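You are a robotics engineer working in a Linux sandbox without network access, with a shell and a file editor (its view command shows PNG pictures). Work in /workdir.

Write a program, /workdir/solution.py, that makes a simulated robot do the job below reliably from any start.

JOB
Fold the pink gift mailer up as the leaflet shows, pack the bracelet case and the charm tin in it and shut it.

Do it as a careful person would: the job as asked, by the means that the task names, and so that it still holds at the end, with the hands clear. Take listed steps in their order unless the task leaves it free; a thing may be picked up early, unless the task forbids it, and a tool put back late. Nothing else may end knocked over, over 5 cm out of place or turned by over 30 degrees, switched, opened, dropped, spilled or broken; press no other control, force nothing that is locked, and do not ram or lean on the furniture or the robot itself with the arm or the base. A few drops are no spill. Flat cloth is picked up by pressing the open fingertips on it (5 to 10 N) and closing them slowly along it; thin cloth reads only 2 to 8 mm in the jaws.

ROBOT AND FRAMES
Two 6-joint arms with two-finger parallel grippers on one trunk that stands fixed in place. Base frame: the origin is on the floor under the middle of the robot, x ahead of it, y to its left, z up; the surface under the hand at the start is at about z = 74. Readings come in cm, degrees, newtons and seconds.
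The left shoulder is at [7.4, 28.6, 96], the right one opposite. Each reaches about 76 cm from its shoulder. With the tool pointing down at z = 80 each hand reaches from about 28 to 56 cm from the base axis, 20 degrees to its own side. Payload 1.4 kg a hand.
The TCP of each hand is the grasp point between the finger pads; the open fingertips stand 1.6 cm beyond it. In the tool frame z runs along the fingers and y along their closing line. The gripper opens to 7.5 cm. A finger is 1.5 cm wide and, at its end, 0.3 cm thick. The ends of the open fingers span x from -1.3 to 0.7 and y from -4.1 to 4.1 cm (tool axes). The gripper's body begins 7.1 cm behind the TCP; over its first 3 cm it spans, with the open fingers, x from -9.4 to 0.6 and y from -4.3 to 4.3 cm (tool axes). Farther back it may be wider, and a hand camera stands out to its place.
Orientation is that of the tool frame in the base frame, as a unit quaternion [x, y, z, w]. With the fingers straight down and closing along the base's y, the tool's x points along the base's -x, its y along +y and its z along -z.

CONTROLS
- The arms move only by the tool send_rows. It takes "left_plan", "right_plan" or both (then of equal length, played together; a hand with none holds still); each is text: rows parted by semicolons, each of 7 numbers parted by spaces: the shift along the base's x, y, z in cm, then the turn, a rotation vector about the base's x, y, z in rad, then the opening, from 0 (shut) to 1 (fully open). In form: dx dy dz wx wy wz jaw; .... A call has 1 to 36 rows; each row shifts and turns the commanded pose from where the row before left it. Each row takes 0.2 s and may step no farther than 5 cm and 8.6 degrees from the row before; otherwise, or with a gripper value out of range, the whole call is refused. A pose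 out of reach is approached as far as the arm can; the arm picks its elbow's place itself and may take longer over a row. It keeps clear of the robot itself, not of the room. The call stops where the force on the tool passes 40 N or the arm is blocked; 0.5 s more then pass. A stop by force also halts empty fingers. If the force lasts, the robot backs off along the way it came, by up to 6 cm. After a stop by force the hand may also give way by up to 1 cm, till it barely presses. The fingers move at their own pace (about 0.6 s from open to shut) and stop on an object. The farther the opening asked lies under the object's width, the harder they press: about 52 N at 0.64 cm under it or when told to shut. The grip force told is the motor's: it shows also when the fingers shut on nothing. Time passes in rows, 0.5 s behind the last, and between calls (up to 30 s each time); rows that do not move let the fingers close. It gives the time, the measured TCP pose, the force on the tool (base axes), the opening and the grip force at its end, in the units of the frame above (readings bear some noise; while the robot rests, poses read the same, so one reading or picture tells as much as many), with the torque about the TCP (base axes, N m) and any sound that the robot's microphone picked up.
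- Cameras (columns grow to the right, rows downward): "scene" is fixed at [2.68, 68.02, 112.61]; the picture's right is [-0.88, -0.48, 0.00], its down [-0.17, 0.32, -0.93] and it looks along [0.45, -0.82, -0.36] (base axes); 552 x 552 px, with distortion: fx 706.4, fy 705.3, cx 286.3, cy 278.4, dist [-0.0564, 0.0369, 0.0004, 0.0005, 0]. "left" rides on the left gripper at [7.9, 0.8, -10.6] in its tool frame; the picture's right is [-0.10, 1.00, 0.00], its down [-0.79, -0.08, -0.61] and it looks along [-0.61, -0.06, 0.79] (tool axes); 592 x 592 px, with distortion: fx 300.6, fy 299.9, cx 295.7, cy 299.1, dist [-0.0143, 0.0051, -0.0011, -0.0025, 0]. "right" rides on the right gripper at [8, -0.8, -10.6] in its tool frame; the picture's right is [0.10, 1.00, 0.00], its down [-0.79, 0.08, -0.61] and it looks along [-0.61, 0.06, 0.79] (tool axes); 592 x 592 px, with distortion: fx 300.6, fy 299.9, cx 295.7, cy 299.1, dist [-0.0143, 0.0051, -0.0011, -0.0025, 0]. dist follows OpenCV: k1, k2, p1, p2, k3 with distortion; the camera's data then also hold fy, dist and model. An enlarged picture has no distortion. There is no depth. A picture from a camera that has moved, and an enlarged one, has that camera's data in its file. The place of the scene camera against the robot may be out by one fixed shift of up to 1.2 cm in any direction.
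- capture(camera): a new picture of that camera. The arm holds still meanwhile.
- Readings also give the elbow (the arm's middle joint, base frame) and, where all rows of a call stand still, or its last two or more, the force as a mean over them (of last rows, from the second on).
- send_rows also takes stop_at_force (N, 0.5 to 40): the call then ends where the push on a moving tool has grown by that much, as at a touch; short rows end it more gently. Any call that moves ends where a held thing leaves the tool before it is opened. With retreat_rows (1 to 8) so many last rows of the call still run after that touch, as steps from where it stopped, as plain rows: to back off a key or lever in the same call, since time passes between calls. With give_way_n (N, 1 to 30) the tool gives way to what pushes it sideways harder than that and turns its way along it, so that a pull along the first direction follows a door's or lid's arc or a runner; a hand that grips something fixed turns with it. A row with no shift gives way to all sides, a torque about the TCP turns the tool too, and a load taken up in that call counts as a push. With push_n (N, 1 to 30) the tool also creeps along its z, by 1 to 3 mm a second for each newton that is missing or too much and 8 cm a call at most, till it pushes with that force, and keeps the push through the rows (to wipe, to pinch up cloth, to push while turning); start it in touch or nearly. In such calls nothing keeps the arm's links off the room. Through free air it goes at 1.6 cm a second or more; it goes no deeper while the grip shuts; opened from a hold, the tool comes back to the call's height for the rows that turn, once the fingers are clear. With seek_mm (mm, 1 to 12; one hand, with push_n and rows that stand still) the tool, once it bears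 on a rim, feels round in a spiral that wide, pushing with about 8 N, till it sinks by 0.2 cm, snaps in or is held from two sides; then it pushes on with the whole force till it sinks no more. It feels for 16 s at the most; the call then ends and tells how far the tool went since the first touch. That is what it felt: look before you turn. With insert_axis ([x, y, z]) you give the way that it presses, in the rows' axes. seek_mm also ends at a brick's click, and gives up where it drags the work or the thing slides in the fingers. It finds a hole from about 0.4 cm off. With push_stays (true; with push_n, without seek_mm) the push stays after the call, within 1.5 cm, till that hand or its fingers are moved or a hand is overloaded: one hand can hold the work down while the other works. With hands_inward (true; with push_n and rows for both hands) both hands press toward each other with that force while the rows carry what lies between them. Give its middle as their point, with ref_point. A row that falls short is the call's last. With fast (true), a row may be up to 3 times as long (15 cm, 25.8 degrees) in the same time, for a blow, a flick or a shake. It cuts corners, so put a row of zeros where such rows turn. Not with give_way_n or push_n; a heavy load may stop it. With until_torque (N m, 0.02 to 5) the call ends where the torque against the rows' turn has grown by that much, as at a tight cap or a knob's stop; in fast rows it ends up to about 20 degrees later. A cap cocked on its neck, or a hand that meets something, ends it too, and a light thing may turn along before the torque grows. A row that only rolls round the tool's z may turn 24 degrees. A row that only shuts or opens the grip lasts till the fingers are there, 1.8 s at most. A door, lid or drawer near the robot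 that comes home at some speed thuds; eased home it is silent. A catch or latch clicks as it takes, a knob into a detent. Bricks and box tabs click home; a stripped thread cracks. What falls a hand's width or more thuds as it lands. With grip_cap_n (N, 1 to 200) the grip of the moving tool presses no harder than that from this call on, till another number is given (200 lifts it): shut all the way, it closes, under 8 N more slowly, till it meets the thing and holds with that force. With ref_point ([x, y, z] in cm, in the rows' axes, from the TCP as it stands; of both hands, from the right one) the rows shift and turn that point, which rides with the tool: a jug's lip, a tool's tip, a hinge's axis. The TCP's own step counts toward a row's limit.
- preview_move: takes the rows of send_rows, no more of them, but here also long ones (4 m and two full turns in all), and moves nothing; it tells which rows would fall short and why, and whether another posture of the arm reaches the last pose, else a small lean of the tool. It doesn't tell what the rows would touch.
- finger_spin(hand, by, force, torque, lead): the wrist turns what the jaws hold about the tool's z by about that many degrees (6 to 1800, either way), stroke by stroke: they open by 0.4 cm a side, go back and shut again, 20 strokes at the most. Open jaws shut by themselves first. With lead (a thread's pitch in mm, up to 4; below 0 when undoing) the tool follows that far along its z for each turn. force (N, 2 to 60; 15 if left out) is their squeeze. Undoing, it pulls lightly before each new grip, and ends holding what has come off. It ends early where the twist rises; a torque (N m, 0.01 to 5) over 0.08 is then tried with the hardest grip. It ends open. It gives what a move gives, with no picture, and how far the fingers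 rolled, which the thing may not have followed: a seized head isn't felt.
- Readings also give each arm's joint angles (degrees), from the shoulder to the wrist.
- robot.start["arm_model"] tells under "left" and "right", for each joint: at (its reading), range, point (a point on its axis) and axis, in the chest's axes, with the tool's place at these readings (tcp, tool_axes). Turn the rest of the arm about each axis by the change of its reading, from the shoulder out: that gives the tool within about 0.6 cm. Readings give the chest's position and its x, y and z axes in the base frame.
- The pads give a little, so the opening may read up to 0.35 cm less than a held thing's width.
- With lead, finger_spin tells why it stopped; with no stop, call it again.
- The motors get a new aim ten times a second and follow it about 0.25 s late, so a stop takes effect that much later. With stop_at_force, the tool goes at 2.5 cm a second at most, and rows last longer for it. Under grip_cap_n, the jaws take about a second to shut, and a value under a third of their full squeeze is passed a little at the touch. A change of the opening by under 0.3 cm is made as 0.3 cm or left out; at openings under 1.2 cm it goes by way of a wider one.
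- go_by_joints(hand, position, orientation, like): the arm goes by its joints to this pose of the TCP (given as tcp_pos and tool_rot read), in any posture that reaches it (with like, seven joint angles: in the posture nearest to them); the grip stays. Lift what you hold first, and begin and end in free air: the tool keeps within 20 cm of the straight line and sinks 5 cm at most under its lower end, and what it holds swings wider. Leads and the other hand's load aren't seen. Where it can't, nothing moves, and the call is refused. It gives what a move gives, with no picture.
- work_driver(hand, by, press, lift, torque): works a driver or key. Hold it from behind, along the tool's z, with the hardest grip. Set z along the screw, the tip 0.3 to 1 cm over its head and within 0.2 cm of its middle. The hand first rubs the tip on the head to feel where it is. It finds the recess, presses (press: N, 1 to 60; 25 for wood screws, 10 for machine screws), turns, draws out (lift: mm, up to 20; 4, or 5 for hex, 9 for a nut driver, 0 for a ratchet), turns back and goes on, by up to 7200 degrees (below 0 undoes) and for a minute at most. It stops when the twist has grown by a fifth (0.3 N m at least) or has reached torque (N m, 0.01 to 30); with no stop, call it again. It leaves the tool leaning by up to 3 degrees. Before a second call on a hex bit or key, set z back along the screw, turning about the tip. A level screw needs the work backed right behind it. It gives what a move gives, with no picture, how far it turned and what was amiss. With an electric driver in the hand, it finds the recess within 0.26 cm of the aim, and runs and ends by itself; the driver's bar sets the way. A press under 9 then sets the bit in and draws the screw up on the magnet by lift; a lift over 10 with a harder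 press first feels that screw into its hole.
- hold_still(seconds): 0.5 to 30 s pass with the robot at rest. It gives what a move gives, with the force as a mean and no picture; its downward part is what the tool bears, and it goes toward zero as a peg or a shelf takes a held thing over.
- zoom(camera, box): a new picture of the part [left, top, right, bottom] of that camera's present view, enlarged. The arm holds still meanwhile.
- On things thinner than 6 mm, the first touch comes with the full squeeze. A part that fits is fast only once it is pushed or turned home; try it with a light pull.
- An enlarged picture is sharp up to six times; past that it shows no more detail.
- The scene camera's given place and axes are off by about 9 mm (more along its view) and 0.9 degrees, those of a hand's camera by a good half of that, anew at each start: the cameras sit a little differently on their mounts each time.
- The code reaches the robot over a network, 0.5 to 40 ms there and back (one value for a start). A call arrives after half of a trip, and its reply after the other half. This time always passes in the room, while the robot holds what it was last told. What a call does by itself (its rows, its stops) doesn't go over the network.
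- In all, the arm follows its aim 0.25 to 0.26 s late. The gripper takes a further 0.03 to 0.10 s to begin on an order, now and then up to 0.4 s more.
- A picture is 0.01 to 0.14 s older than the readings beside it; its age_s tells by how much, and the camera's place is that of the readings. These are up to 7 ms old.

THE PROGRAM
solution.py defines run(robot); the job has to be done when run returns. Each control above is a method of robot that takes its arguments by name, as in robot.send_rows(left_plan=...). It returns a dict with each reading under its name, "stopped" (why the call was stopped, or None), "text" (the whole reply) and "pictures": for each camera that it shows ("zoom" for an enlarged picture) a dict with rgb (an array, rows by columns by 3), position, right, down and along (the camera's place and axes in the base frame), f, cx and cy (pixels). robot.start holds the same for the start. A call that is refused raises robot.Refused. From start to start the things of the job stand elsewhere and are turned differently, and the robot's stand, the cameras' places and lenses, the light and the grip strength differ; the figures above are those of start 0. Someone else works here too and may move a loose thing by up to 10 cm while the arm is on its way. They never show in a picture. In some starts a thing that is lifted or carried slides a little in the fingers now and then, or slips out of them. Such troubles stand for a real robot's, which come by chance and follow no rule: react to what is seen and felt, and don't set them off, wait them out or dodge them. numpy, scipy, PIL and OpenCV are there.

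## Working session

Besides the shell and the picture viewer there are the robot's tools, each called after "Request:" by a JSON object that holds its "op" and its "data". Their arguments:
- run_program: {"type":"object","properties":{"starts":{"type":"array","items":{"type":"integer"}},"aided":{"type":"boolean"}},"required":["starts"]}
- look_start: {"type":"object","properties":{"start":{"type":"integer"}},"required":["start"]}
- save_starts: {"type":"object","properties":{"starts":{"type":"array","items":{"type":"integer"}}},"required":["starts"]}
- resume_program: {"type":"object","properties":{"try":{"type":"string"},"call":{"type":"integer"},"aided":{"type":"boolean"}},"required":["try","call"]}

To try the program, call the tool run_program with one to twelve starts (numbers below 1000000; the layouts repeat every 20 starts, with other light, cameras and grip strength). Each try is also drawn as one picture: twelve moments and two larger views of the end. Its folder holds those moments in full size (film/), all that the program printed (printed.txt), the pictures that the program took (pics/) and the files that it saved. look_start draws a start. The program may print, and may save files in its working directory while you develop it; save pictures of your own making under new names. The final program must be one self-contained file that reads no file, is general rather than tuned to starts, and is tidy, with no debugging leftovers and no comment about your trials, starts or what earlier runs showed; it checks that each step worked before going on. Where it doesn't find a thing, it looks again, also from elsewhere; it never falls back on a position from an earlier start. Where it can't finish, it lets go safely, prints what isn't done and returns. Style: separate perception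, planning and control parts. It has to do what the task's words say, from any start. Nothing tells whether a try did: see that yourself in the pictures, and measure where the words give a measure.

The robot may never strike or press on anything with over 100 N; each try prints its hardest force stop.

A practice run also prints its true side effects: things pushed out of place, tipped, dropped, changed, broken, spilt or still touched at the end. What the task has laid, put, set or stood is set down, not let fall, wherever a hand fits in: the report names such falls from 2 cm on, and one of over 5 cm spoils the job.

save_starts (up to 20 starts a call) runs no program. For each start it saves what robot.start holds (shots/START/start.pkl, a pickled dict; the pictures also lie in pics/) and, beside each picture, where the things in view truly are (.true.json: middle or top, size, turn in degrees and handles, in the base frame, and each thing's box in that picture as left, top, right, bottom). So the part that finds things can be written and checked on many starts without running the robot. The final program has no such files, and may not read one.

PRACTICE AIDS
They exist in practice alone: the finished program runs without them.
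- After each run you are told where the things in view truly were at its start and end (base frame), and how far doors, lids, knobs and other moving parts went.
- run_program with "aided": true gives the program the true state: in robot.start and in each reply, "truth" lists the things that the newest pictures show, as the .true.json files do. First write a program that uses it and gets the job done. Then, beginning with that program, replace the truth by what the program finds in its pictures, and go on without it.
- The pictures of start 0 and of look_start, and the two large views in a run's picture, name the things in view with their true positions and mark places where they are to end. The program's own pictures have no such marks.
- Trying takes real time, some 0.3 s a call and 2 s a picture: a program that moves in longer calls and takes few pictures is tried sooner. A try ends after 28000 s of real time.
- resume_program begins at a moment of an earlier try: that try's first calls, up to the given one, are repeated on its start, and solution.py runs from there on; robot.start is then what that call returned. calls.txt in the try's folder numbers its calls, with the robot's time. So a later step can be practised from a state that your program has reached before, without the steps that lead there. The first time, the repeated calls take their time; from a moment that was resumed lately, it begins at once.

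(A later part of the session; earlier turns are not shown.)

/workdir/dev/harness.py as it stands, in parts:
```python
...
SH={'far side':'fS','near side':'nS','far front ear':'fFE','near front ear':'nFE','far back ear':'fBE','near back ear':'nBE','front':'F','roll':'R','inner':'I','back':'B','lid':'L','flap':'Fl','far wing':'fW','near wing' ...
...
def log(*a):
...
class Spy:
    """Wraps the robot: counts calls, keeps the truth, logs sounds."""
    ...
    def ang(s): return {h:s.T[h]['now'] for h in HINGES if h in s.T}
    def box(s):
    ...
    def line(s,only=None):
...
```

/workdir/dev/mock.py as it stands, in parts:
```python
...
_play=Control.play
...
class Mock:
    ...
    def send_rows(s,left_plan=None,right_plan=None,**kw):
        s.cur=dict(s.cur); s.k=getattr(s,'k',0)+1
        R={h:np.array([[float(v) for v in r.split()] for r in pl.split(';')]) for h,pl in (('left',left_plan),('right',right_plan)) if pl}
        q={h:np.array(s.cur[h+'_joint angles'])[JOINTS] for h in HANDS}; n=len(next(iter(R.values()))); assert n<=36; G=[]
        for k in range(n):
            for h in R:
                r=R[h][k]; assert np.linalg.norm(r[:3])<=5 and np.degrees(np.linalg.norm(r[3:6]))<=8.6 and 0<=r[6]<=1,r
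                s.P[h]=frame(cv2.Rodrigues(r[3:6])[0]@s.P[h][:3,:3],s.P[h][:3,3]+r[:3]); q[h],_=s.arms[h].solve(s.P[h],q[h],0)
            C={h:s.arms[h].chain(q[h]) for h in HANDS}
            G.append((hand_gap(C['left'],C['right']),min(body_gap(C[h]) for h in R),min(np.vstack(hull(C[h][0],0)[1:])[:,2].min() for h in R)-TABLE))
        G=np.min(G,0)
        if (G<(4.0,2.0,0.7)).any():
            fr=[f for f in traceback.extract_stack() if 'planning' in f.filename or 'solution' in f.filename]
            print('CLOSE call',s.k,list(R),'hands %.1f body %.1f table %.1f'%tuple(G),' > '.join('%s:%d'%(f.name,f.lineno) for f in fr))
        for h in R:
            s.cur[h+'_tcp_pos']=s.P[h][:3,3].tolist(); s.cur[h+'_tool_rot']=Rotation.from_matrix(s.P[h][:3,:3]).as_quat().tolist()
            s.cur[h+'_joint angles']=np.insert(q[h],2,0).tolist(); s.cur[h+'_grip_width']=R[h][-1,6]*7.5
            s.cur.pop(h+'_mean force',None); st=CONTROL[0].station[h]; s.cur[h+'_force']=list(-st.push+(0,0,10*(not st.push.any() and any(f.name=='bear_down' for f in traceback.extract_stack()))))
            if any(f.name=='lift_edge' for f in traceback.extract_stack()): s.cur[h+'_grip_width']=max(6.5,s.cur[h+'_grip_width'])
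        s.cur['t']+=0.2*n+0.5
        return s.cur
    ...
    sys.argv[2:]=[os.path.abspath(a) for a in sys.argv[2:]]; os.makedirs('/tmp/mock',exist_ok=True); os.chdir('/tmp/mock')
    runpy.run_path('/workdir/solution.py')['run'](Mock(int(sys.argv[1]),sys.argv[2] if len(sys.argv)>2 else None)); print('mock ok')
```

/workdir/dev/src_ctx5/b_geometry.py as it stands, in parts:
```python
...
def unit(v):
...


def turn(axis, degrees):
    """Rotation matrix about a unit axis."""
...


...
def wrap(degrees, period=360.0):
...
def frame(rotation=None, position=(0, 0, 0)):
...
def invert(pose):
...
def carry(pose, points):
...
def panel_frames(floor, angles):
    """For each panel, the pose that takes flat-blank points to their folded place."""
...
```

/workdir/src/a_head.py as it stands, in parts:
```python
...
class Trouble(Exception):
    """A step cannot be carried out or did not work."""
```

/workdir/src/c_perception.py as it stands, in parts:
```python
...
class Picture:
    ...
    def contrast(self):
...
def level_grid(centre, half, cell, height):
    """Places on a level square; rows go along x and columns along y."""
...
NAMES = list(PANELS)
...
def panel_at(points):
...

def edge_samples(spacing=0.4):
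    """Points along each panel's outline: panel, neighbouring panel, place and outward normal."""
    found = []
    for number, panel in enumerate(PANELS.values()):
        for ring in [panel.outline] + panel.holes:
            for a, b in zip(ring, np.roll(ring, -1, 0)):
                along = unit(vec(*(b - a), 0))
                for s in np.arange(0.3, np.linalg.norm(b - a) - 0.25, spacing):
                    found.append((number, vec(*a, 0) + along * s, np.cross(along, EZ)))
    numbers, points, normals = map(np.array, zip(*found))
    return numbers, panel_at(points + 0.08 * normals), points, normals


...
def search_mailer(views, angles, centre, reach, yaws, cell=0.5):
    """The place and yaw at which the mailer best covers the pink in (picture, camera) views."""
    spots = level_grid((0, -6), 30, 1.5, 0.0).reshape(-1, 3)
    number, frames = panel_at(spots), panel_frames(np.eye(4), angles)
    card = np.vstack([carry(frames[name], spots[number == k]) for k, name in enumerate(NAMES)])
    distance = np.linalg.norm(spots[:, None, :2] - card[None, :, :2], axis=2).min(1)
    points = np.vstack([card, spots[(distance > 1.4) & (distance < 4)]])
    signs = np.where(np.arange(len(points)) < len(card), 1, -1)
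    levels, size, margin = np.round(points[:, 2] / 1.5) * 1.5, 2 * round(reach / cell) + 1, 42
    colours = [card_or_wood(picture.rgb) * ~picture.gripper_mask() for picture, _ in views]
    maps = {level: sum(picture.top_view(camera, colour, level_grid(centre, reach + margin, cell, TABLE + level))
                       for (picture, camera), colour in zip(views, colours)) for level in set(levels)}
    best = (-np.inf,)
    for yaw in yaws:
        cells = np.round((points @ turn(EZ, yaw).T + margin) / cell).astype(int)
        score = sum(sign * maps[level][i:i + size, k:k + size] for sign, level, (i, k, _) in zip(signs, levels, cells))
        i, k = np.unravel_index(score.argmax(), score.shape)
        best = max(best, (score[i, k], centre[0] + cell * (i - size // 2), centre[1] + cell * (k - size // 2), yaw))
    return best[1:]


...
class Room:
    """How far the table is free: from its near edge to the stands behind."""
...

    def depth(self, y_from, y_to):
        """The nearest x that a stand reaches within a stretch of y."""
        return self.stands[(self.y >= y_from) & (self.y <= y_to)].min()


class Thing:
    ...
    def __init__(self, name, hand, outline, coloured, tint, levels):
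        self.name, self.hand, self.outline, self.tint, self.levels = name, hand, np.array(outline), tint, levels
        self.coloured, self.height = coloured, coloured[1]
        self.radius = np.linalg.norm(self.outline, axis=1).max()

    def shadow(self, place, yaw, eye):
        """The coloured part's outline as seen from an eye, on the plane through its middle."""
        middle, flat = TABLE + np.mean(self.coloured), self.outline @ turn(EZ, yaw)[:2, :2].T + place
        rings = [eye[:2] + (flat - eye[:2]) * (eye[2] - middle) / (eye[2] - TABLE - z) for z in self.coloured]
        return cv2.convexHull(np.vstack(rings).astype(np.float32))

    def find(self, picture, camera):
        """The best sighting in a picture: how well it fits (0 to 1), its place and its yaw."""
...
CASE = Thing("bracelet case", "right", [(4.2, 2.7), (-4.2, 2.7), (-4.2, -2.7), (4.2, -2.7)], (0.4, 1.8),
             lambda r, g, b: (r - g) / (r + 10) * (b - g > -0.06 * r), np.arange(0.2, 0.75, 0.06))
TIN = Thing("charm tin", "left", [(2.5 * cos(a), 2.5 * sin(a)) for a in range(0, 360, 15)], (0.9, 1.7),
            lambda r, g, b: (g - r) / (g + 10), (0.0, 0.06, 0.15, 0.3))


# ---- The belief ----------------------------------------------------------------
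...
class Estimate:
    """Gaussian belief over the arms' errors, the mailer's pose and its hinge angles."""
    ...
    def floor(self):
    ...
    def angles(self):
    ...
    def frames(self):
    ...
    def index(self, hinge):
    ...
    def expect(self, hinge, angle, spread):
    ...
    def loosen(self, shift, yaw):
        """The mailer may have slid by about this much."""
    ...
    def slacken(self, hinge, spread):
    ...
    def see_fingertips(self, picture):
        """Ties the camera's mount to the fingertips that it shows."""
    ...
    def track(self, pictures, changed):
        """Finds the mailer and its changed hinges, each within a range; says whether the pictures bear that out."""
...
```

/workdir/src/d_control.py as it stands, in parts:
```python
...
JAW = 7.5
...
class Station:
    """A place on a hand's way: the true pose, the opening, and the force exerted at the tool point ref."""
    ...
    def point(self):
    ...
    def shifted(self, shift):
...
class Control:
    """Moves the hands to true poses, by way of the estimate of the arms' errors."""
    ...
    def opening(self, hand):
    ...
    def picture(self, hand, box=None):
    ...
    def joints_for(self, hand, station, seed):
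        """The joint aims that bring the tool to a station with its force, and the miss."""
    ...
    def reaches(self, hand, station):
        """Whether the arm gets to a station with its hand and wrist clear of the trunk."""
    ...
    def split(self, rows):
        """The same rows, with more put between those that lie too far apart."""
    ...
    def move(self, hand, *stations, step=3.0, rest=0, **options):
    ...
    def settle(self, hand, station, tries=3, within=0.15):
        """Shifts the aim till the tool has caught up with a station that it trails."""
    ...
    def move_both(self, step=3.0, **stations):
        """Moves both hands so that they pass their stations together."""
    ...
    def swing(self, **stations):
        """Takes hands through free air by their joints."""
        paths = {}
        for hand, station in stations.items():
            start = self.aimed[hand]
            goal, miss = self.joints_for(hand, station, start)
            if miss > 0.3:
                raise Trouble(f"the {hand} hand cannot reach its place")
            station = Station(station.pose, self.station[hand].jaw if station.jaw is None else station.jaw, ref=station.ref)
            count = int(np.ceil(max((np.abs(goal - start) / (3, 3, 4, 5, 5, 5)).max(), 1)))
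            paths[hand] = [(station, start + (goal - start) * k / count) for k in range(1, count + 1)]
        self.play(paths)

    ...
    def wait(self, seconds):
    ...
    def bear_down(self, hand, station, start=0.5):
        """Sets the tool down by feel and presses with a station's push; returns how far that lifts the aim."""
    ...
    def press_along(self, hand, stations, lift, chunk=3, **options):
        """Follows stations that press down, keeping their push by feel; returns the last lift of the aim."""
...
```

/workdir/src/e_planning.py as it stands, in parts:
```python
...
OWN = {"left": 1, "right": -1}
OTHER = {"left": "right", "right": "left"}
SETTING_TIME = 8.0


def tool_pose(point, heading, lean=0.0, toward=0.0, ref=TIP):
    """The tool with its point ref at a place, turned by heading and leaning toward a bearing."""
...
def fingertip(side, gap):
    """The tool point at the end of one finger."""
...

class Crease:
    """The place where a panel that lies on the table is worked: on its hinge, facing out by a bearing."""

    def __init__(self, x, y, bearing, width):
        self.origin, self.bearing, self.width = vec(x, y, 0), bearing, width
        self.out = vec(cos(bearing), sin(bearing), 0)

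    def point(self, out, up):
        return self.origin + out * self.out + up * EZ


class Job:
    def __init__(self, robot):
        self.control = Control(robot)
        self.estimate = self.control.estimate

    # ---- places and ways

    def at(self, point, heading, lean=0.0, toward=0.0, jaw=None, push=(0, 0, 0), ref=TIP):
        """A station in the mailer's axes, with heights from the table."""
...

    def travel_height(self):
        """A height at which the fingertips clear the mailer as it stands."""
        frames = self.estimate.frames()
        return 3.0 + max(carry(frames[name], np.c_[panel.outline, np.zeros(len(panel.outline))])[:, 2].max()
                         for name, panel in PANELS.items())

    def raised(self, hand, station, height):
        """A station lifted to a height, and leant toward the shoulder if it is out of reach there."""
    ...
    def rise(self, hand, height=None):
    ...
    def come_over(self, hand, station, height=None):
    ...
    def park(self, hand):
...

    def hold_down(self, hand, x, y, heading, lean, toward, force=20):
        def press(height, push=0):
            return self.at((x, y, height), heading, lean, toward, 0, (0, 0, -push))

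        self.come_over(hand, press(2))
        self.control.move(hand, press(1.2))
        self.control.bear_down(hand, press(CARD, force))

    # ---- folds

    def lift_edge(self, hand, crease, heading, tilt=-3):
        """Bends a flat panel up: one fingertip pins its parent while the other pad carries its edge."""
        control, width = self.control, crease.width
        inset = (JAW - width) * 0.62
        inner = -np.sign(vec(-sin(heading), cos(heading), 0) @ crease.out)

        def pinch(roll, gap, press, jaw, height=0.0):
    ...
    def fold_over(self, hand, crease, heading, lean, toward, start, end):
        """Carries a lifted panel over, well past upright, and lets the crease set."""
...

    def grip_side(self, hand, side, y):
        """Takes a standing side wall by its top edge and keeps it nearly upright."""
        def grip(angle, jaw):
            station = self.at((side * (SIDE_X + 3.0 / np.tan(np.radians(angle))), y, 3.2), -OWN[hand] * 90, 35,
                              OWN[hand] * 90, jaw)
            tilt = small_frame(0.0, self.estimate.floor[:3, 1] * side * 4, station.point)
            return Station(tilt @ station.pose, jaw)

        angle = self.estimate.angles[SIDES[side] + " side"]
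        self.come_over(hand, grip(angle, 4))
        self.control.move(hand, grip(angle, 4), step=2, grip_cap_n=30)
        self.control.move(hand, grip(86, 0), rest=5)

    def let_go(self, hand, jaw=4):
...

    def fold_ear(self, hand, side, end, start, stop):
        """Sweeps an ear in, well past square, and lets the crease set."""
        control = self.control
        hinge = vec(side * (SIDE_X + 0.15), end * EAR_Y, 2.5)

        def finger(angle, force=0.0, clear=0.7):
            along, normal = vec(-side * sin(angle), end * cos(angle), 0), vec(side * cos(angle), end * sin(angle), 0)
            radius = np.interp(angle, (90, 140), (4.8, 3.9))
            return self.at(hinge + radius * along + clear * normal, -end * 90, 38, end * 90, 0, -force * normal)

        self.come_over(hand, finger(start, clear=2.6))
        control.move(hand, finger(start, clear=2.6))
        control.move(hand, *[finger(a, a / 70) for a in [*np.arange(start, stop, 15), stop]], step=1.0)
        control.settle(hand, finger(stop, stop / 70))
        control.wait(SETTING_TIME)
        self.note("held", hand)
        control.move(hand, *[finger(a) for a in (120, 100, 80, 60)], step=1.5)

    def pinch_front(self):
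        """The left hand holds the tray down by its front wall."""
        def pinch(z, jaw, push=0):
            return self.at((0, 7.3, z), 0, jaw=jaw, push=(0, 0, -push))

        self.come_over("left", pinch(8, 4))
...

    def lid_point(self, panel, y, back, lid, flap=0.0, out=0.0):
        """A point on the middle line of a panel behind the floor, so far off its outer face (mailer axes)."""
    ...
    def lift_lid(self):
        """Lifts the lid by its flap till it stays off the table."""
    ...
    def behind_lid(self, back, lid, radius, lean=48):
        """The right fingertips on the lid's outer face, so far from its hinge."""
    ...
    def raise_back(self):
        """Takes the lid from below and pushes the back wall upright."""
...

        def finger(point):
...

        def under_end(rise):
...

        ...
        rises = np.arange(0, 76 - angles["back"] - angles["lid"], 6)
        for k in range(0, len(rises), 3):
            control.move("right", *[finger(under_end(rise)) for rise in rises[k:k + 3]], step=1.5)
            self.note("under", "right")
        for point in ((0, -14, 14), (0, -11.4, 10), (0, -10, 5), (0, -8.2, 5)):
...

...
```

```bash
cd /workdir; python3 - <<'E'
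d=open('src/d_control.py').read()
d=d.replace("goal, miss = self.joints_for(hand, station, start)","goal, miss = self.joints_for(hand, station, self.arms[hand].rest)")
open('src/d_control.py','w').write(d)
e=open('src/e_planning.py').read()
import re
e=re.sub(r'\n +self\.note\(.*\)','',e)
head=e[:e.index('class Job:')]
def part(a,b): return e[e.index('    def '+a):e.index('    def '+b)]
head=head.replace('SETTING_TIME = 8.0\n','''SETTING_TIME = 8.0
SIGHT = vec(1.7, 0, 16.7)       # the tool point in the middle of the camera's clear view
''')
head=head.replace('''class Crease:''','''def on_table(point, heading, lean=0.0, toward=0.0, jaw=None, push=(0, 0, 0), ref=TIP):
    """A station in the base's axes, with its height from the table."""
    return Station(tool_pose(np.add(point, (0, 0, TABLE)), heading, lean, toward, ref), jaw, push, ref)


def touches(station, points, margin=0.3):
    """Whether the hand at a station would meet any of these points."""
    x, y, z = carry(invert(station.pose), points).T
    depth, beside = TIP[2] - z + margin, np.abs(y) - station.jaw / 2
    fingers = ((depth > 0) & (x > -0.6 - 1.02 * depth - margin) & (x < 0.8 + margin)
               & (beside > -margin) & (beside < 0.35 + 0.35 * depth + margin) & (depth < 9))
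    body = (depth >= 9) & (depth < 26) & (x > -9.7) & (x < np.where(depth > 10.6, 11.3, 1)) & (np.abs(y) < 4.8)
    return (fingers | body).any()


class Crease:''')
mover='''class Mover:
    """Ways of the hands about the mailer, and looks at it."""

    def __init__(self, robot):
        self.control = Control(robot)
        self.estimate = self.control.estimate
        self.parked = {}
        self.mount_known = set()
        self.sightings = {}
        self.room = None

    @property
    def pose(self):
        return self.estimate.mean[Estimate.POSE].copy()

    def angle(self, hinge):
        return self.estimate.angles[hinge]

    def at(self, point, heading, lean=0.0, toward=0.0, jaw=None, push=(0, 0, 0), ref=TIP, mailer=None):
        """A station in the mailer's axes, with its height from the table."""
        x, y, yaw = self.pose if mailer is None else mailer
        base = frame(turn(EZ, yaw), (x, y, TABLE))
        return Station(base @ tool_pose(point, heading, lean, toward, ref), jaw, base[:3, :3] @ vec(*push), ref)

'''+part('travel_height','park')+'''    def park(self, *hands):
        """Takes hands out to their own sides."""
        away = [hand for hand in hands if self.control.station[hand] is not self.parked.get(hand)]
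        for hand in away:
            self.rise(hand, self.travel_height() + 3)
        if away:
            self.control.swing(**{hand: on_table((29, OWN[hand] * 38, 18), -OWN[hand] * 20) for hand in away})
        self.parked.update({hand: self.control.station[hand] for hand in away})

'''+e[e.index('    def hold_down'):e.index('    # ---- folds')]+part('let_go','fold_ear')+'''    # ---- looking

    def picture_from(self, hand, station):
        self.control.swing(**{hand: station})
        if hand not in self.mount_known and self.estimate.see_fingertips(self.control.picture(hand, (170, 190, 430, 450))):
            self.mount_known.add(hand)
        return self.control.picture(hand)

    def look(self, hand, y, changed=None, alone=True):
        """Looks down on the mailer's middle line at y from two sides and brings the estimate up to date."""
        s = OWN[hand]
        if alone:
            self.rise(hand)
            self.park(OTHER[hand])
        for back in (0, 9):
            views = [self.at((0, y, 3 + back / 2), -s * 90, 14 + back, s * 90, JAW, ref=SIGHT),
                     self.at((1, y, 3 + back / 2), -s * 15, 10 + back, s * 150, JAW, ref=SIGHT)]
            views = [self.raised(hand, view, 0) for view in views]
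            self.rise(hand)
            pictures = [self.picture_from(hand, view) for view in views]
            self.estimate.loosen(1.0, 3.0)
            for hinge in HINGES:
                self.estimate.slacken(hinge, 1.5 if self.angle(hinge) > 3 else 0.2)
            if self.estimate.track(pictures, changed or {}):
                return pictures
        raise Trouble("the mailer is not where it was seen")

    def pictures_of_table(self):
        pictures = []
        for hand in HANDS:
            self.park(*HANDS)
            s = OWN[hand]
            pictures += [self.picture_from(hand, on_table((x, s * y, 18), s * heading, jaw=JAW))
                         for x, y, heading in ((40, 10, -20), (28, 6, -35), (38, 24, -90), (36, 52, -75))]
        self.park(*HANDS)
        return sorted(pictures, key=lambda picture: -(picture.contrast.colour > 0).sum())

    def note_things(self, pictures, things):
        """Keeps the best sighting of each thing; returns the things that were seen."""
        seen = []
        for thing in things:
            fit, place, yaw = max((thing.find(*view) for view in self.estimate.views(pictures)), key=lambda f: f[0])
            if fit > 0.78:
                self.sightings[thing] = (place, yaw)
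                seen.append(thing)
        return seen

    def survey(self):
        """Finds the blank, the free part of the table and the things to pack."""
        pictures = self.pictures_of_table()
        if not self.estimate.fit_pose(pictures):
            raise Trouble("the flat mailer is not to be seen")
        self.room = Room(self.estimate.views(pictures), self.pose)
        self.note_things(pictures, THINGS)

    def calibrate(self):
        """Learns each arm's errors from close pictures of the blank, in postures like those of the work."""
        x = min(38, self.room.depth(-25, 25) - 13)
        self.estimate.loosen(1.0, 3.0)
        for hand in ("right", "left"):
            self.park(OTHER[hand])
            s = OWN[hand]
            for dx, y, z, heading, lean, toward in ((3, 16, 8, 0, 40, 90), (6, 12, 6, 10, 10, 170), (0, 2, 8, -95, 25, 90),
                                                    (7, 8, 6, -80, 5, 150), (-8, 8, 6, -85, 0, 0), (0, 8, 8, -60, 15, -90)):
                station = on_table((x + dx, s * y + self.pose[1] - 5, z), s * heading, lean, s * toward, JAW)
                if self.control.reaches(hand, station):
                    self.estimate.fit_pose([self.picture_from(hand, station)])


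'''
folder='''class Folder(Mover):
    """The folds."""

'''+part('lift_edge','grip_side').replace('tilt=-3','tilt=-5')+part('grip_side','let_go')+part('fold_ear','pinch_front').replace('def fold_ear','def sweep_ear')+'''    def roll_front(self):
        """Stands the front wall up and rolls its inner wall down over the ears; says whether its tabs clicked home."""
        control = self.control

        def side_grip(x, z, jaw, push=0):
            return self.at((-x, -1.8, z), 90, 30, -90, jaw, (0, 0, -push))

        def finger(y, z, lean, gap=0.0):
            return self.at((0, y, z), 0, lean, 90, gap, ref=fingertip(-1, gap))

        def arc(slope):
            """One fingertip bends the inner wall to a slope while the other backs the front wall."""
            lean, radius = np.interp(slope, (130, 180, 270), (48, 30, 0)), np.interp(slope, (204, 270), (4.3, 3.6))
            centre = vec(np.interp(slope, (180, 270), (7.3, 7.0)), np.interp(slope, (180, 270), (6.3, 5.85)))
            y, z = centre + radius * vec(cos(slope), sin(slope)) + 0.3 * vec(sin(slope), -cos(slope))
            return finger(y, z, lean, np.clip((7.95 - y) / cos(lean) + 0.6, 3 if slope < 180 else 0, JAW))

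        def pinch(z, jaw):
            return self.at((0, 7.3, z), 0, jaw=jaw)

        def on_top(z, push=0):
            return self.at((-5.5, 7.7, z), -45, 45, -105, 0, (0, -0.2 * push, -push))

        self.come_over("left", finger(21.5, 9, 48))
        self.come_over("right", side_grip(9.3, 8, 4))
        control.move("right", side_grip(9.3, 1.6, 4), step=2, grip_cap_n=40)
        control.move("right", side_grip(SIDE_X, 1.3, 0), rest=5)
        control.bear_down("right", side_grip(SIDE_X, CARD, 0, 15))
        control.move("left", finger(21.5, 2, 48), grip_cap_n=60)
        control.move("left", finger(20.5, 0.5, 48), finger(18.8, 0.5, 48), finger(18.0, 1.6, 48), step=0.6)
        control.move("left", finger(16.6, 5.7, 48), finger(13, 8.8, 48), finger(9, 10.2, 48, 3), step=0.8)
        for slopes in ((115, 130, 145), (160, 172, 182), (190, 197, 204), (220, 236), (250, 260)):
            control.move("left", *map(arc, slopes), step=0.7)
        control.move("left", pinch(2.5, 1.3), rest=3, grip_cap_n=8)
        control.move("left", pinch(1.8, 1.25), rest=4, step=0.6, grip_cap_n=60)
        control.move("right", side_grip(SIDE_X, 1.1, 3), rest=3)
        control.move("right", side_grip(SIDE_X, 9, 3))
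        control.swing(right=on_top(11).shifted(-6 * EY))
        control.move("right", on_top(8))
        control.move("left", pinch(1.8, 0.2), rest=5, grip_cap_n=10)
        control.move("right", on_top(6.5), step=0.5)
        clicks = control.clicks
        for push in (6, 12, 18, 24, 30):
            control.move("right", on_top(6.2, push), step=0.5, rest=1)
            if control.force("right")[2] > 28 or control.clicks > clicks:
                break
        for jaw, cap in ((1.7, 60), (2.2, 60), (0.2, 10), (0.2, 30), (1.7, 60)):
            if control.clicks == clicks:
                control.move("left", pinch(1.8, jaw), rest=5, grip_cap_n=cap)
        control.move("right", on_top(6.5), on_top(9), on_top(11).shifted(-8 * EY))
        control.grip("left", 2.5, rows=4)
        self.let_go("left", 6)
        return control.clicks > clicks

'''+part('pinch_front','note').replace('''        for k in range(0, len(rises), 3):
            control.move("right", *[finger(under_end(rise)) for rise in rises[k:k + 3]], step=1.5)
''','''        control.move("right", *[finger(under_end(rise)) for rise in rises], step=1.5)
''')+'''    def close_lid(self):
        """With the back wall up: brings the lid over, tucks its flap in behind the front wall and presses it shut."""
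        control = self.control

        def on_lid(angle, radius, lean=48, gap=0.0, force=None):
            force = 22 / radius if force is None else force
            return self.at(self.lid_point("lid", LID_Y - radius, 90, angle, out=0.2), 0, lean, -90, gap,
                           force * vec(0, cos(angle), -sin(angle)), fingertip(1, gap))

        def astride(angle, force):
            """One finger presses the lid while the other backs the back wall."""
            return on_lid(angle, np.interp(angle, (60, 75, 90), (6.5, 7.0, 7.3)), np.interp(angle, (60, 90), (38, 12)), JAW, force)

        def backstop(z, lean, gap):
            return self.at((0, 7.7, z), 0, lean, 90, gap, ref=fingertip(1, gap))

        def tip(y, z, push=0):
            return self.at((0, y, z), 0, 55, 90, 0, (0, -push, 0))

        def on_flap(angle):
            return tip(*self.lid_point("flap", FLAP_Y - 3.8, 90, 58, angle, out=0.35)[1:], max(angle - 65, 0) / 14)

        control.move("right", self.behind_lid(78, 0, 0.0), self.behind_lid(80, 3, 6), on_lid(5, 7.5), on_lid(15, 7.5), step=1)
        control.move("left", backstop(3.8, 0, 1.2), rest=2)
        control.move("left", backstop(4.2, 0, 3), backstop(5.2, 15, 3), backstop(5.3, 55, 3), backstop(5.3, 55, 1.8), step=1)
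        control.move("right", *[on_lid(angle, 7.5) for angle in (25, 35, 42, 52)], step=0.8)
        control.move("right", on_lid(54, 7.3, 24), on_lid(54, 7, 24, JAW), step=0.8, rest=3)
        control.move("right", on_lid(60, 6.5, 38, JAW), step=0.8)
        control.settle("right", on_lid(60, 6.5, 38, JAW))
        control.move("left", tip(12.5, 6.5), tip(14, 11), tip(12, 14.5), on_flap(35), step=2)
        control.move("left", *[on_flap(angle) for angle in (50, 60, 70, 80, 90, 100, 112)], step=0.8)
        control.move_both(step=0.8, left=[tip(5.5, 8.4, 3), tip(5.7, 7.3, 3), tip(6.3, 7.2, 3)],
                          right=[astride(angle, 5) for angle in (66, 72, 77)])
        control.move("left", tip(12, 8.5), step=1.5)
        for angle in (80, 84):
            control.move("right", astride(angle, 8), step=0.6)
        control.wait(4)
        control.move("right", astride(80, 0), step=0.6)
        control.move("right", astride(80, 0).shifted((0, -1.5, 0)), astride(80, 0).shifted((0, -5, 8)), step=1.5)


'''
open('src/e_planning.py','w').write(head+mover+folder.rstrip()+'\n')
s=open('src/c_perception.py').read()
s=s.replace("(0.0, 0.06, 0.15, 0.3))\n","(0.0, 0.06, 0.15, 0.3))\nTHINGS = (CASE, TIN)\n")
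s=s.replace('''    def depth(self''','''    def stand_points(self):
        """Points that fill the room which the stands may take up."""
        return np.array([(x + 0.12 * z + back, y, TABLE + z) for x, y in zip(self.stands[::6], self.y[::6])
                         for z in range(0, 28, 3) for back in range(0, 18, 3)])

    def depth(self''')
s=s.replace('''def edge_samples(''','''def surface_points(frames, spacing):
    """Points all over the panels."""
    spots = level_grid((0, -6), 30, spacing, 0.0).reshape(-1, 3)
    number = panel_at(spots)
    return np.vstack([carry(frames[name], spots[number == k]) for k, name in enumerate(NAMES)])


def edge_samples(''')
s=s.replace('''    number, frames = panel_at(spots), panel_frames(np.eye(4), angles)
    card = np.vstack([carry(frames[name], spots[number == k]) for k, name in enumerate(NAMES)])
''','''    card = surface_points(panel_frames(np.eye(4), angles), 1.5)
''')
s=s.replace('''    def shadow(self, place, yaw, eye):''','''    def corners(self, place, yaw):
        return self.outline @ turn(EZ, yaw)[:2, :2].T + place

    def shadow(self, place, yaw, eye):''').replace("TABLE + np.mean(self.coloured), self.outline @ turn(EZ, yaw)[:2, :2].T + place","TABLE + np.mean(self.coloured), self.corners(place, yaw)")
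s=s.replace('''        self.radius = np.linalg.norm(self.outline, axis=1).max()
''','''        self.radius, self.width = np.linalg.norm(self.outline, axis=1).max(), np.ptp(self.outline[:, 1])
''')
open('src/c_perception.py','w').write(s)
E
cat > src/f_packing.py <<'E'


class Packer(Folder):
    """Sliding things and the mailer about on the table, and packing."""

    def in_mailer(self, points, mailer=None):
        """Places on the table in the mailer's axes."""
        x, y, yaw = self.pose if mailer is None else mailer
        return (np.asarray(points) - (x, y)) @ turn(EZ, yaw)[:2, :2]

    def shoulder_bearing(self, hand, place):
        dx, dy = self.control.arms[hand].points[0][:2] - place
        return np.degrees(np.arctan2(dy, dx))

    def obstacles(self, besides):
        """Points on all that a hand has to keep clear of while it handles one thing."""
        card = surface_points(self.estimate.frames(), 0.5)
        others = [np.c_[thing.corners(*seen), np.full(len(thing.outline), TABLE + thing.height)]
                  for thing, seen in self.sightings.items() if thing is not besides]
        return np.vstack([card[card[:, 2] > TABLE + 0.8], self.room.stand_points(), *others])

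    def first_possible(self, hand, choices, obstacles):
        """The first of (choice, stations) whose stations are all within reach and clear."""
        for choice, stations in choices:
            if all(not touches(station, obstacles) and self.control.reaches(hand, station) for station in stations):
                return choice
        return None

    def base_height(self, place):
        """The height of what a thing lies on."""
        card = surface_points(self.estimate.frames(), 0.5)
        return CARD * (np.linalg.norm(card - (*place, TABLE), axis=1).min() < 1.0)

    def find_thing(self, thing):
        """Looks at a thing from close by; where it has gone, looks about for it."""
        hand = thing.hand
        self.park(OTHER[hand])
        self.rise(hand)
        for _ in range(3):
            if thing in self.sightings:
                place = self.sightings[thing][0]
                bearing = self.shoulder_bearing(hand, place)
                for swerve in (0, -OWN[hand] * 50):
                    views = [on_table((*place, 1), bearing + 180 + swerve, lean, bearing, JAW, ref=SIGHT) for lean in range(0, 60, 8)]
                    view = self.first_possible(hand, [(view, [view]) for view in views], self.obstacles(thing))
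                    if view and self.note_things([self.picture_from(hand, view)], [thing]):
                        if np.linalg.norm(self.sightings[thing][0] - place) < 4:
                            return self.sightings[thing]
                        break
                else:
                    del self.sightings[thing]
            else:
                self.note_things(self.pictures_of_table(), [thing])
        raise Trouble(f"the {thing.name} is not to be seen")

    def slide_thing(self, thing, goal):
        """Draws a thing over the table with a fingertip on its top."""
        hand, (place, _) = thing.hand, self.sightings[thing]
        bearing, top = self.shoulder_bearing(hand, place), thing.height + self.base_height(place)
        ahead = 0.3 * thing.width / 2 * unit(goal - place)

        def press(spot, height, grip, push=(0, 0, 0)):
            return on_table((*spot + ahead, top + height), *grip, bearing, 0, push)

        grips = [(bearing + 180, lean) for lean in (0, 10, 20, 30)] + [(bearing + OWN[hand] * 90, lean) for lean in (0, 20, 38, 46, 54)]
        grip = self.first_possible(hand, [(grip, [press(spot, height, grip) for spot in (place, goal) for height in (-1, 5)])
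                                          for grip in grips], self.obstacles(thing))
        if grip is None:
            raise Trouble(f"the {thing.name} is out of reach")
        self.come_over(hand, press(place, 5, grip), max(self.travel_height(), TABLE + 7))
        self.control.move(hand, press(place, 1.5, grip), grip_cap_n=200)
        lift = self.control.bear_down(hand, press(place, 0, grip, (0, 0, -12)), 0.9)
        shares = np.linspace(0, 1, 2 + int(np.linalg.norm(goal - place) / 2))[1:]
        drag = (*4 * unit(goal - place), -12)
        self.control.press_along(hand, [press(place + share * (goal - place), 0, grip, drag) for share in shares], lift, chunk=2)
        self.control.move(hand, press(goal, 0.8, grip), press(goal, 5, grip), step=1)
        self.sightings[thing] = (goal, self.sightings[thing][1])

    def in_the_way(self, thing, place, goal):
        """Whether a thing would meet the mailer on its way to a pose, or the hands that work at its ends there."""
        card = surface_points(panel_frames(np.eye(4), self.estimate.angles), 1.0)[:, :2]
        swept = min(np.linalg.norm(card - self.in_mailer(place, self.pose + share * (goal - self.pose)), axis=1).min()
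                    - (2.5 if share > 0.5 else 5 * share) for share in np.linspace(0.1, 1, 10))
        u, v = self.in_mailer(place, goal)
        return swept < thing.radius or (abs(u) < 5 + thing.radius and -37 - thing.radius < v < 24 + thing.radius)

    def clear_way(self, goal):
        for thing in THINGS:
            for _ in range(3):
                if thing not in self.sightings or not self.in_the_way(thing, self.sightings[thing][0], goal):
                    break
                place = spot = self.find_thing(thing)[0]
                outward = vec(0, np.sign(place[1] - goal[1] + 6))
                while self.in_the_way(thing, spot, goal):
                    spot = spot + outward
                if spot is not place:
                    self.slide_thing(thing, spot + 2 * outward)
                    self.find_thing(thing)

    def slide_mailer(self, goal):
        """Draws the mailer over the table with both open fingertips on its floor."""
        start, control = self.pose, self.control

        def press(share, height, grip, force=0):
            heading, lean = grip
            station = self.at((0, 0, CARD + height), heading, lean, heading + 180, JAW, mailer=start + share * (goal - start))
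            return Station(station.pose, JAW, force * vec(*0.3 * unit(goal[:2] - start[:2]) * (0 < share < 1), -1))

        grips = [(heading, lean) for lean in (10, 18, 26) for heading in (-60, -80, -40)]
        grip = self.first_possible("left", [(grip, [press(share, height, grip) for share in (0, 1) for height in (-1, 7)])
                                            for grip in grips], self.room.stand_points())
        if grip is None:
            raise Trouble("the mailer is out of reach")
        self.park("right")
        self.come_over("left", press(0, 4, grip), max(self.travel_height(), TABLE + 5))
        control.move("left", press(0, 1.6, grip))
        lift = control.bear_down("left", press(0, 0, grip, 16), 1.0)
        count = 2 + int(max(np.abs(goal - start) / (1.5, 1.5, 4)))
        control.press_along("left", [press(share, 0, grip, 16) for share in np.linspace(0, 1, count)[1:]], lift)
        control.move("left", press(1, 1, grip), press(1, 4, grip), step=1)
        self.estimate.place(goal, 1.5, 5)

    def holds(self, thing):
        return abs(self.control.opening(thing.hand) - thing.width + 0.15) < 0.6

    def packed(self, thing):
        """Whether a thing lies within the tray, clear of where the wings and the flap go."""
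        if thing not in self.sightings:
            return False
        u, v = self.in_mailer(thing.corners(*self.sightings[thing])).T
        return np.abs(u).max() < 7.3 and np.abs(v + 0.2).max() < 5.8

    def room_for(self, thing):
        """The best place for a thing in the tray (mailer axes)."""
        if thing is CASE or not self.packed(CASE):
            return vec(3.2, -0.2) if thing is CASE else vec(-3.6, -0.2)
        case = self.in_mailer(CASE.corners(*self.sightings[CASE])).astype(np.float32)
        spots = [(u, v) for u in np.arange(-4.2, 4.3, 0.6) for v in np.arange(-2.6, 2.3, 0.6)]
        return vec(*max(spots, key=lambda s: min(-cv2.pointPolygonTest(case, s, True), 3.8) - 0.05 * np.hypot(*s)))

    def plan_carry(self, thing):
        """Heading of the pick, lean, and heading of the put; None if the thing cannot be taken where it lies."""
        hand, (place, yaw), spot = thing.hand, self.sightings[thing], self.room_for(thing)
        facing = self.shoulder_bearing(hand, place) + 180
        if thing is CASE:
            picks, puts, leans = (facing + wrap(yaw - facing, 180), facing + wrap(yaw - facing, 180) + 180), (90,), (22, 28, 14, 5)
        else:
            picks, puts, leans = facing + vec(0, -30, 30, -60, 60, -90), (0, -90, -45, 45), (12, 22, 0)
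        low = 0.6 + self.base_height(place)
        return self.first_possible(hand, (
            ((pick, lean, put), [on_table((*place, z), pick, lean, pick + 180, JAW) for z in (low, 9)]
             + [self.at((*spot, z), put, lean, put + 180, thing.width + 1) for z in (0.9, 9)])
            for lean in leans for pick in picks for put in puts), self.obstacles(thing))

    def take(self, thing, heading, lean):
        """Grips a thing low by its sides; says whether that worked."""
        hand, control, (place, yaw) = thing.hand, self.control, self.sightings[thing]
        self.come_over(hand, on_table((*place, 9), heading, lean, heading + 180, JAW), max(self.travel_height(), TABLE + 9))
        control.move(hand, on_table((*place, 5.5), heading, lean, heading + 180, JAW), grip_cap_n=200)
        if self.note_things([control.picture(hand)], [thing]):
            if np.linalg.norm(self.sightings[thing][0] - place) > 1.5:
                return False
            heading += wrap(self.sightings[thing][1] - yaw, 180) * (thing is CASE)
            place = self.sightings[thing][0]
        low = on_table((*place, 0.4 + 0.01 * lean + self.base_height(place)), heading, lean, heading + 180, JAW)
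        control.move(hand, low.shifted(2.5 * EZ))
        control.settle(hand, low.shifted(2.5 * EZ), tries=1, within=0.3)
        control.move(hand, control.station[hand].shifted(-2.5 * EZ), step=1)
        if carry(control.pose(hand), TIP)[2] < low.point[2] + 0.9:
            control.settle(hand, low)
            control.grip(hand, 0)
        if not self.holds(thing):
            self.let_go(hand, JAW)
        return self.holds(thing)

    def pack(self, thing):
        """Carries a thing into the tray, or first draws it to where it can be taken."""
        hand, control = thing.hand, self.control
        place, _ = self.find_thing(thing)
        if self.packed(thing):
            return
        plan = self.plan_carry(thing)
        if plan is None:
            handy = vec(max(36, self.room.edge + 8), OWN[hand] * np.clip(abs(place[1]), 38, 44))
            self.slide_thing(thing, place + np.clip(handy - place, -16, 16))
            return
        pick, lean, put = plan
        if not self.take(thing, pick, lean):
            return

        def over(z, jaw=0.0):
            return self.at((*spot, z), put, lean, put + 180, jaw)

        spot, now = self.room_for(thing), control.station[hand]
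        control.move(hand, now.shifted((TABLE + 8.8 - now.point[2]) * EZ), step=2)
        if self.holds(thing):
            control.swing(**{hand: over(8.8)})
        if self.holds(thing):
            control.settle(hand, over(8.8))
            control.move(hand, control.station[hand].shifted(-6.3 * EZ), step=2)
        if self.holds(thing):
            control.move(hand, over(0.75 + 0.01 * lean), step=0.6)
            control.settle(hand, over(0.75 + 0.01 * lean))
            self.sightings[thing] = (over(0).point[:2], self.pose[2] + put)
        control.grip(hand, thing.width + 1, rows=4)
        self.rise(hand)
        self.look(hand, 0)
        self.find_thing(thing)
E
cat > src/g_job.py <<'E'


class Job(Packer):
    """The order of the work: each step is chosen by what the last look showed."""

    def __init__(self, robot):
        super().__init__(robot)
        self.overbend = {}
        self.locked = False

    def bring_mailer(self, nearest, farthest):
        """Slides the mailer square to the robot, with its middle between two distances."""
        nearest = max(nearest, self.room.edge + 9)
        farthest = max(min(farthest, 39.5), nearest + 1)
        x = np.clip(38.5, nearest + 0.5, farthest - 0.5)
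        goal = vec(x, np.interp(self.room.edge + 9, (37, 40), (5, 10)), 0)
        for _ in range(3):
            x, y, yaw = self.pose
            if nearest - 0.4 < x < farthest + 0.4 and abs(y - goal[1]) < 2 and abs(yaw) < 4:
                return
            self.clear_way(goal)
            self.slide_mailer(goal)
            self.look("left", -3)

    def depth(self, y_from, y_to):
        lane = np.interp(self.room.edge + 9, (37, 40), (5, 10))
        return self.room.depth(lane + y_from, lane + y_to)

    def bend_for(self, hinge, rest, most):
        """How far to bend a crease for it to rest at an angle; farther each time it has come back short."""
        if hinge in self.overbend:
            self.overbend[hinge] += np.clip((rest - self.angle(hinge)) / 0.657, 3, 8) * (self.angle(hinge) > rest - 20)
        return int(min(self.overbend.setdefault(hinge, 10 + rest / 0.657), most))

    def set_out(self):
        self.survey()
        self.bring_mailer(30, min(self.depth(-13, 25) - 17, self.depth(-28, -13) - 14))
        self.calibrate()

    def lift_inner(self):
        self.park("right")
        self.lift_edge("left", Crease(0, INNER_Y, 90, 5.47), 0, -4)
        self.look("left", 6, {"inner": (0, 40)})

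    def fold_side(self, side):
        hinge = SIDES[side] + " side"
        self.bring_mailer(*((30, self.depth(-13, 25) - 17) if side > 0 else (36.5, self.depth(-13, 25) - 13.8)))
        if self.angle(hinge) < 5:
            self.park("right")
            self.lift_edge("left", Crease(side * SIDE_X, 3, 90 - side * 90, 5.73), -90)
            self.look("left", 0, {hinge: (0, 44)})
        if self.angle(hinge) >= 5:
            self.come_over("left", self.at((side * 15, 6, 3), -90, 22, 90, 0))
            self.hold_down("right", 0, -6, 70, 25, -100)
            self.fold_over("left", Crease(side * SIDE_X, 5.5, 90 - side * 90, 5.73), -90, 22, 90 + 5 * side,
                           min(self.angle(hinge), 55), 137)
            self.look("left", 0, {hinge: (0, 100)})

    def fold_ear(self, side, end):
        hinge = f"{SIDES[side]} {'front' if end > 0 else 'back'} ear"
        sweeper, holder = HANDS[::end]
        start, stop = max(self.angle(hinge) - 12, 0), self.bend_for(hinge, 87 if end > 0 else 92, 162)
        self.come_over(sweeper, self.at((side * 11, end * 13, 9), -end * 90, 35, end * 90, 0))
        if self.locked:
            self.pinch_front()
        else:
            self.grip_side(holder, side, -end * 4.5)
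        self.sweep_ear(sweeper, side, end, start, stop)
        self.rise(sweeper)
        self.let_go(holder)
        self.look(sweeper, end * 4, {hinge: (0, 120), SIDES[side] + " side": (66, 96)})

    def fold_front(self):
        self.locked = self.roll_front()
        for hinge, angle in zip(("front", "roll", "inner"), (90, 90, 90) if self.locked else (52, 31, 73)):
            self.estimate.expect(hinge, angle, 1 if self.locked else 5)
        for name in SIDES.values():
            self.estimate.expect(name + " side", 89 if self.locked else 81, 2)
            self.estimate.expect(name + " front ear", 90 if self.locked else 86, 2)
        self.look("right", -3, {name + " back ear": (50, 110) for name in SIDES.values()})

    def fold_wing(self, side):
        hinge = SIDES[side] + " wing"
        self.bring_mailer(*((30, min(self.depth(-30, -15) - 15.5, self.depth(-9, 9) - 11)) if side > 0 else (37, self.depth(-9, 9) - 11)))
        if self.angle(hinge) < 5:
            self.park("left")
            self.lift_edge("right", Crease(side * WING_X, -22, 90 - side * 90, 4.9), 90)
            self.look("right", -18, {hinge: (0, 44)})
        if self.angle(hinge) >= 5:
            self.come_over("right", self.at((side * 14, -23.5, 3), 90, 32, -90, 0))
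            self.hold_down("left", 0, -14.5, -90, 36, 90, 18)
            self.fold_over("right", Crease(side * WING_X, -23.5, 90 - side * 90, 4.9), 90, 32, -90,
                           min(self.angle(hinge), 55), self.bend_for(hinge, 93, 165))
            self.look("right", -18, {hinge: (0, 120)})

    def fold_flap(self):
        crease = Crease(0, FLAP_Y, -90, 4.78)
        if self.angle("flap") < 5:
            self.park("left")
            self.lift_edge("right", crease, 0)
            self.look("right", -24, {"flap": (0, 44)})
        if self.angle("flap") >= 5:
            self.come_over("right", self.at((0, -33, 3), 0, 25, -90, 0))
            self.hold_down("left", 0, -14.5, -90, 36, 90, 18)
            self.fold_over("right", crease, 0, 25, -90, min(self.angle("flap"), 55), self.bend_for("flap", 65, 130))
            self.look("right", -24, {"flap": (0, 100)})

    def shut(self):
        self.park("right")
        self.pinch_front()
        if self.angle("back") + self.angle("lid") < 8:
            self.lift_lid()
            self.look("right", -22, {"back": (0, 24), "lid": (-4, 20), "flap": (40, 84)}, alone=False)
        self.raise_back()
        self.close_lid()
        for hinge in ("back", "lid", "flap", "far wing", "near wing"):
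            self.estimate.expect(hinge, 90, 3)
        self.look("left", 0)

    def next_step(self):
        """The first step of the leaflet that is not done, as its name and how to do it; None at the end."""
        if self.room is None:
            return "lay out the blank", self.set_out
        if not self.locked and self.angle("inner") < 4:
            return "lift the inner wall", self.lift_inner
        for side, name in SIDES.items():
            if self.angle(name + " side") < 72:
                return f"fold the {name} side", lambda: self.fold_side(side)
        for end, word, least in ((1, "front", 81), (-1, "back", 89 if self.locked else 70)):
            for side, name in SIDES.items():
                if self.angle(f"{name} {word} ear") < least:
                    return f"fold the {name} {word} ear", lambda: self.fold_ear(side, end)
        if not self.locked:
            return "roll the front wall", self.fold_front
        for side, name in SIDES.items():
            if self.angle(name + " wing") < 88:
                return f"fold the {name} wing", lambda: self.fold_wing(side)
        if self.angle("flap") < 54:
            return "fold the flap", self.fold_flap
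        for thing in THINGS:
            if not self.packed(thing):
                return f"pack the {thing.name}", lambda: self.pack(thing)
        if self.angle("back") + self.angle("lid") < 172:
            return "shut the lid", self.shut
        return None
E
cat >> dev/harness.py <<'E'

# ---------------- generic dev hooks
CFG=dict(override=True,mock=False,n=0)
def where():
    fr=[f for f in traceback.extract_stack() if '/src/' in f.filename and 'control' not in f.filename and f.name!='<lambda>']
    return '%s:%d'%(fr[-1].name,fr[-1].lineno) if fr else ''
def _logged_play(self,paths,**kw):
    try: _play(self,paths,**kw)
    finally:
        if not CFG['mock']:
            out=''; B=invert(self.estimate.floor)
            for h in paths:
                st=self.station[h]; p=carry(B@self.pose(h),st.ref); a=carry(B,st.point)
                out+=' %s%s lag%s F%s'%(h[0],(p+(0,0,0.15)).round(1),(p-a).round(1),(B[:3,:3]@self.force(h)).round(0))+(' w%.2f'%self.opening(h) if self.opening(h)>0.1 else '')
            log('  #%d %s'%(self.robot.n,where()),re.sub(r'\[ +','[',re.sub(r' +',' ',out)),self.robot.line())
Control.play=_logged_play
_track=Estimate.track; _fit_pose=Estimate.fit_pose; _note=Mover.note_things
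def _dev_track(e,pictures,changed):
    r=CFG['job'].control.robot
    if CFG['mock']:
        for h in changed:
            a=e.angles[h]; e.expect(h,{'inner':9,'back':8,'lid':3}.get(h, a if a>60 and 'ear' not in h else 92 if 'ear' in h else 20 if changed[h][1]<50 else 80 if 'side' in h else 93 if 'wing' in h else 65),1)
        return True
    pre=(e.mean.copy(),e.cov.copy()); ok=_track(e,pictures,changed); CFG['n']+=1
    for p in pictures: p.__dict__.pop('contrast',None)
    pickle.dump(dict(pre=pre,arms=e.arms,pictures=pictures,changed=changed,T=dict(r.T),fresh=set(r.fresh),where=where(),post=e.mean.copy()),open('look_%03d.pkl'%r.n,'wb'))
    s='LOOK #%d %s %s'%(r.n,pictures[0].hand,'ok' if ok else 'FAILED')
    if 'pink gift mailer' in r.T:
        cen,yaw=r.box(); s+=' pose%s err%s'%(e.mean[e.POSE].round(1),(e.mean[e.POSE]-np.r_[cen[:2],yaw]).round(1))
        for h,a in r.ang().items():
            d=e.angles[h]-a
            if h in changed or abs(d)>2.5: s+=' %s=%.0f(%+.1f%s)'%(SH[h],a,d,'' if h in r.fresh else '?')
            if CFG['override'] and abs(d)>4 and h in r.fresh: e.expect(h,a,1); s+='!!'
    else: s+=' pose%s '%e.mean[e.POSE].round(1)+' '.join('%s=%.0f'%(SH[h],e.angles[h]) for h in changed)
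    log(s); return ok
Estimate.track=_dev_track
def _dev_note(j,pictures,things):
    r=j.control.robot
    if CFG['mock']:
        for th in things:
            if th not in j.sightings and th.name in r.T: j.sightings[th]=(vec(*r.T[th.name]['centre'][:2]),r.T[th.name]['yaw'])
        return things
    seen=_note(j,pictures,things); views=j.estimate.views(pictures)
    for p in pictures: p.__dict__.pop('contrast',None)
    pickle.dump(dict(views=views,names=[t.name for t in things],T=dict(r.T),where=where()),open('thing_%03d.pkl'%r.n,'wb'))
    for th in things:
        s='THING #%d %s %s'%(r.n,th.name,j.sightings[th][0].round(1) if th in seen else 'NOT SEEN')
        if th in seen and th.name in r.T: t=r.T[th.name]; s+=' err%s %.0f tilt%s'%((j.sightings[th][0]-t['centre'][:2]).round(1),wrap(j.sightings[th][1]-t['yaw'],180),t['tilt'])
        log(s)
    return seen
Mover.note_things=_dev_note
def save_job(j,name):
    c=j.control; r=c.robot; c.robot=None; S=j.sightings; j.sightings={t.name:v for t,v in S.items()}; rd=c.reading; c.reading={k:v for k,v in rd.items() if k not in('pictures','truth')}
    try: pickle.dump(dict(obj=j,n=r.n,T=r.T),open('ck_%03d.pkl'%r.n,'wb'))
    finally: c.robot=r; j.sightings=S; c.reading=rd
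def load_job(robot,path):
    d=pickle.load(open(path,'rb')); r=Spy(robot); r.n=d['n']; r.T={**d['T'],**r.T}; j=d['obj']; j.control.robot=r
    j.sightings={t:j.sightings[t.name] for t in THINGS if t.name in j.sightings}
    fresh=Job(robot) if 'arm_model' in robot.start else None
    for k,v in (fresh.__dict__.items() if fresh else ()): j.__dict__.setdefault(k,v)
    return j
def begin(robot,ck=None,**cfg):
    j=load_job(robot,ck) if ck else Job(Spy(robot))
    CFG.update(job=j,mock=type(robot).__name__=='Mock',**cfg)
    if CFG['mock']: mock_perception(j)
    return j
def mock_perception(j):
    r=j.control.robot
    def fit_pose(e,pictures,wanted=None):
        if j.room is None: cen,yaw=r.box(); e.place((*cen[:2],yaw),1,1)
        return True
    Estimate.fit_pose=fit_pose
    class R(Room):
        def __init__(s,views,pose):
            import __main__; i=__main__.START; s.y=np.arange(-44,44,0.25); E=EDGES[i]; s.edge=E; s.stands=np.where(s.y>-32,E+35.5,86)
    globals()['Room']=R; globals()['save_job']=lambda *a:None
    Packer.holds=lambda s,t:True
    _roll=Folder.roll_front; Folder.roll_front=lambda s:_roll(s) or True
EDGES=[22,30.75,17,16,25,19,23,20,22,20,17,15.5,28.5,14.75,21,24,20,21,24,30.75]
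def drive(j,until=None,most=40,tries=3):
    count={}
    for _ in range(most):
        step=j.next_step()
        if step is None: log('DONE'); return
        if until and until in step[0]: save_job(j,''); log('UNTIL',j.control.robot.n); return
        count[step[0]]=count.get(step[0],0)+1
        if count[step[0]]>tries: log('GIVE UP',step[0]); return
        save_job(j,''); log('STEP #%d %s  t=%.0f'%(j.control.robot.n,step[0],j.control.robot.t))
        try: step[1]()
        except Trouble as t: log('TROUBLE #%d'%j.control.robot.n,t,traceback.format_exc().split('\n')[-12:] if CFG['mock'] else ''); return
E
sed -i 's/    runpy.run_path/    START=int(sys.argv[1]); runpy.run_path/' dev/mock.py
cat > solution.py <<'E'
import sys,re; sys.path.insert(0,'/workdir/dev')
from harness import *
def run(robot):
    drive(begin(robot))
E
python3 dev/mock.py 14 2>&1 | tail -30 | cut -c1-200; cut -c1-600 /tmp/mock/log.txt
```

```text
mock ok
STEP #0 lay out the blank  t=0
STEP #64 lift the inner wall  t=73
STEP #81 fold the far side  t=94
TROUBLE #85 the left hand cannot reach along its path ['    ~~~~~~~~~~~~~~^^^^^^^^^^^^^^^^^^^^^^^^^^^^^^^^^^^^^^^^^^^^^^^^^^^^^^^^^^^^^', '  File "/workdir/src/e_planning.py", line 205, in lift_edge', '    lift = control.bear_down(hand, pinch(tilt, JAW, 22, JAW), 0.8)', '  File "/workdir/src/d_control.py", line 225, in bear_down', '    self.move(hand, station.shifted(lift * EZ), step=1.0, rest=1)', '    ~~~~~~~~~^^^^^^^^^^^^^^^^^^^^^^^^^^^^^^^^^^^^^^^^^^^^^^^^^^^^', '  File "/workdir/src/d_control.py", line 173, in move', '    path = self.rows(hand, stations, step)', '  File "/workdir/src/d_co
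```

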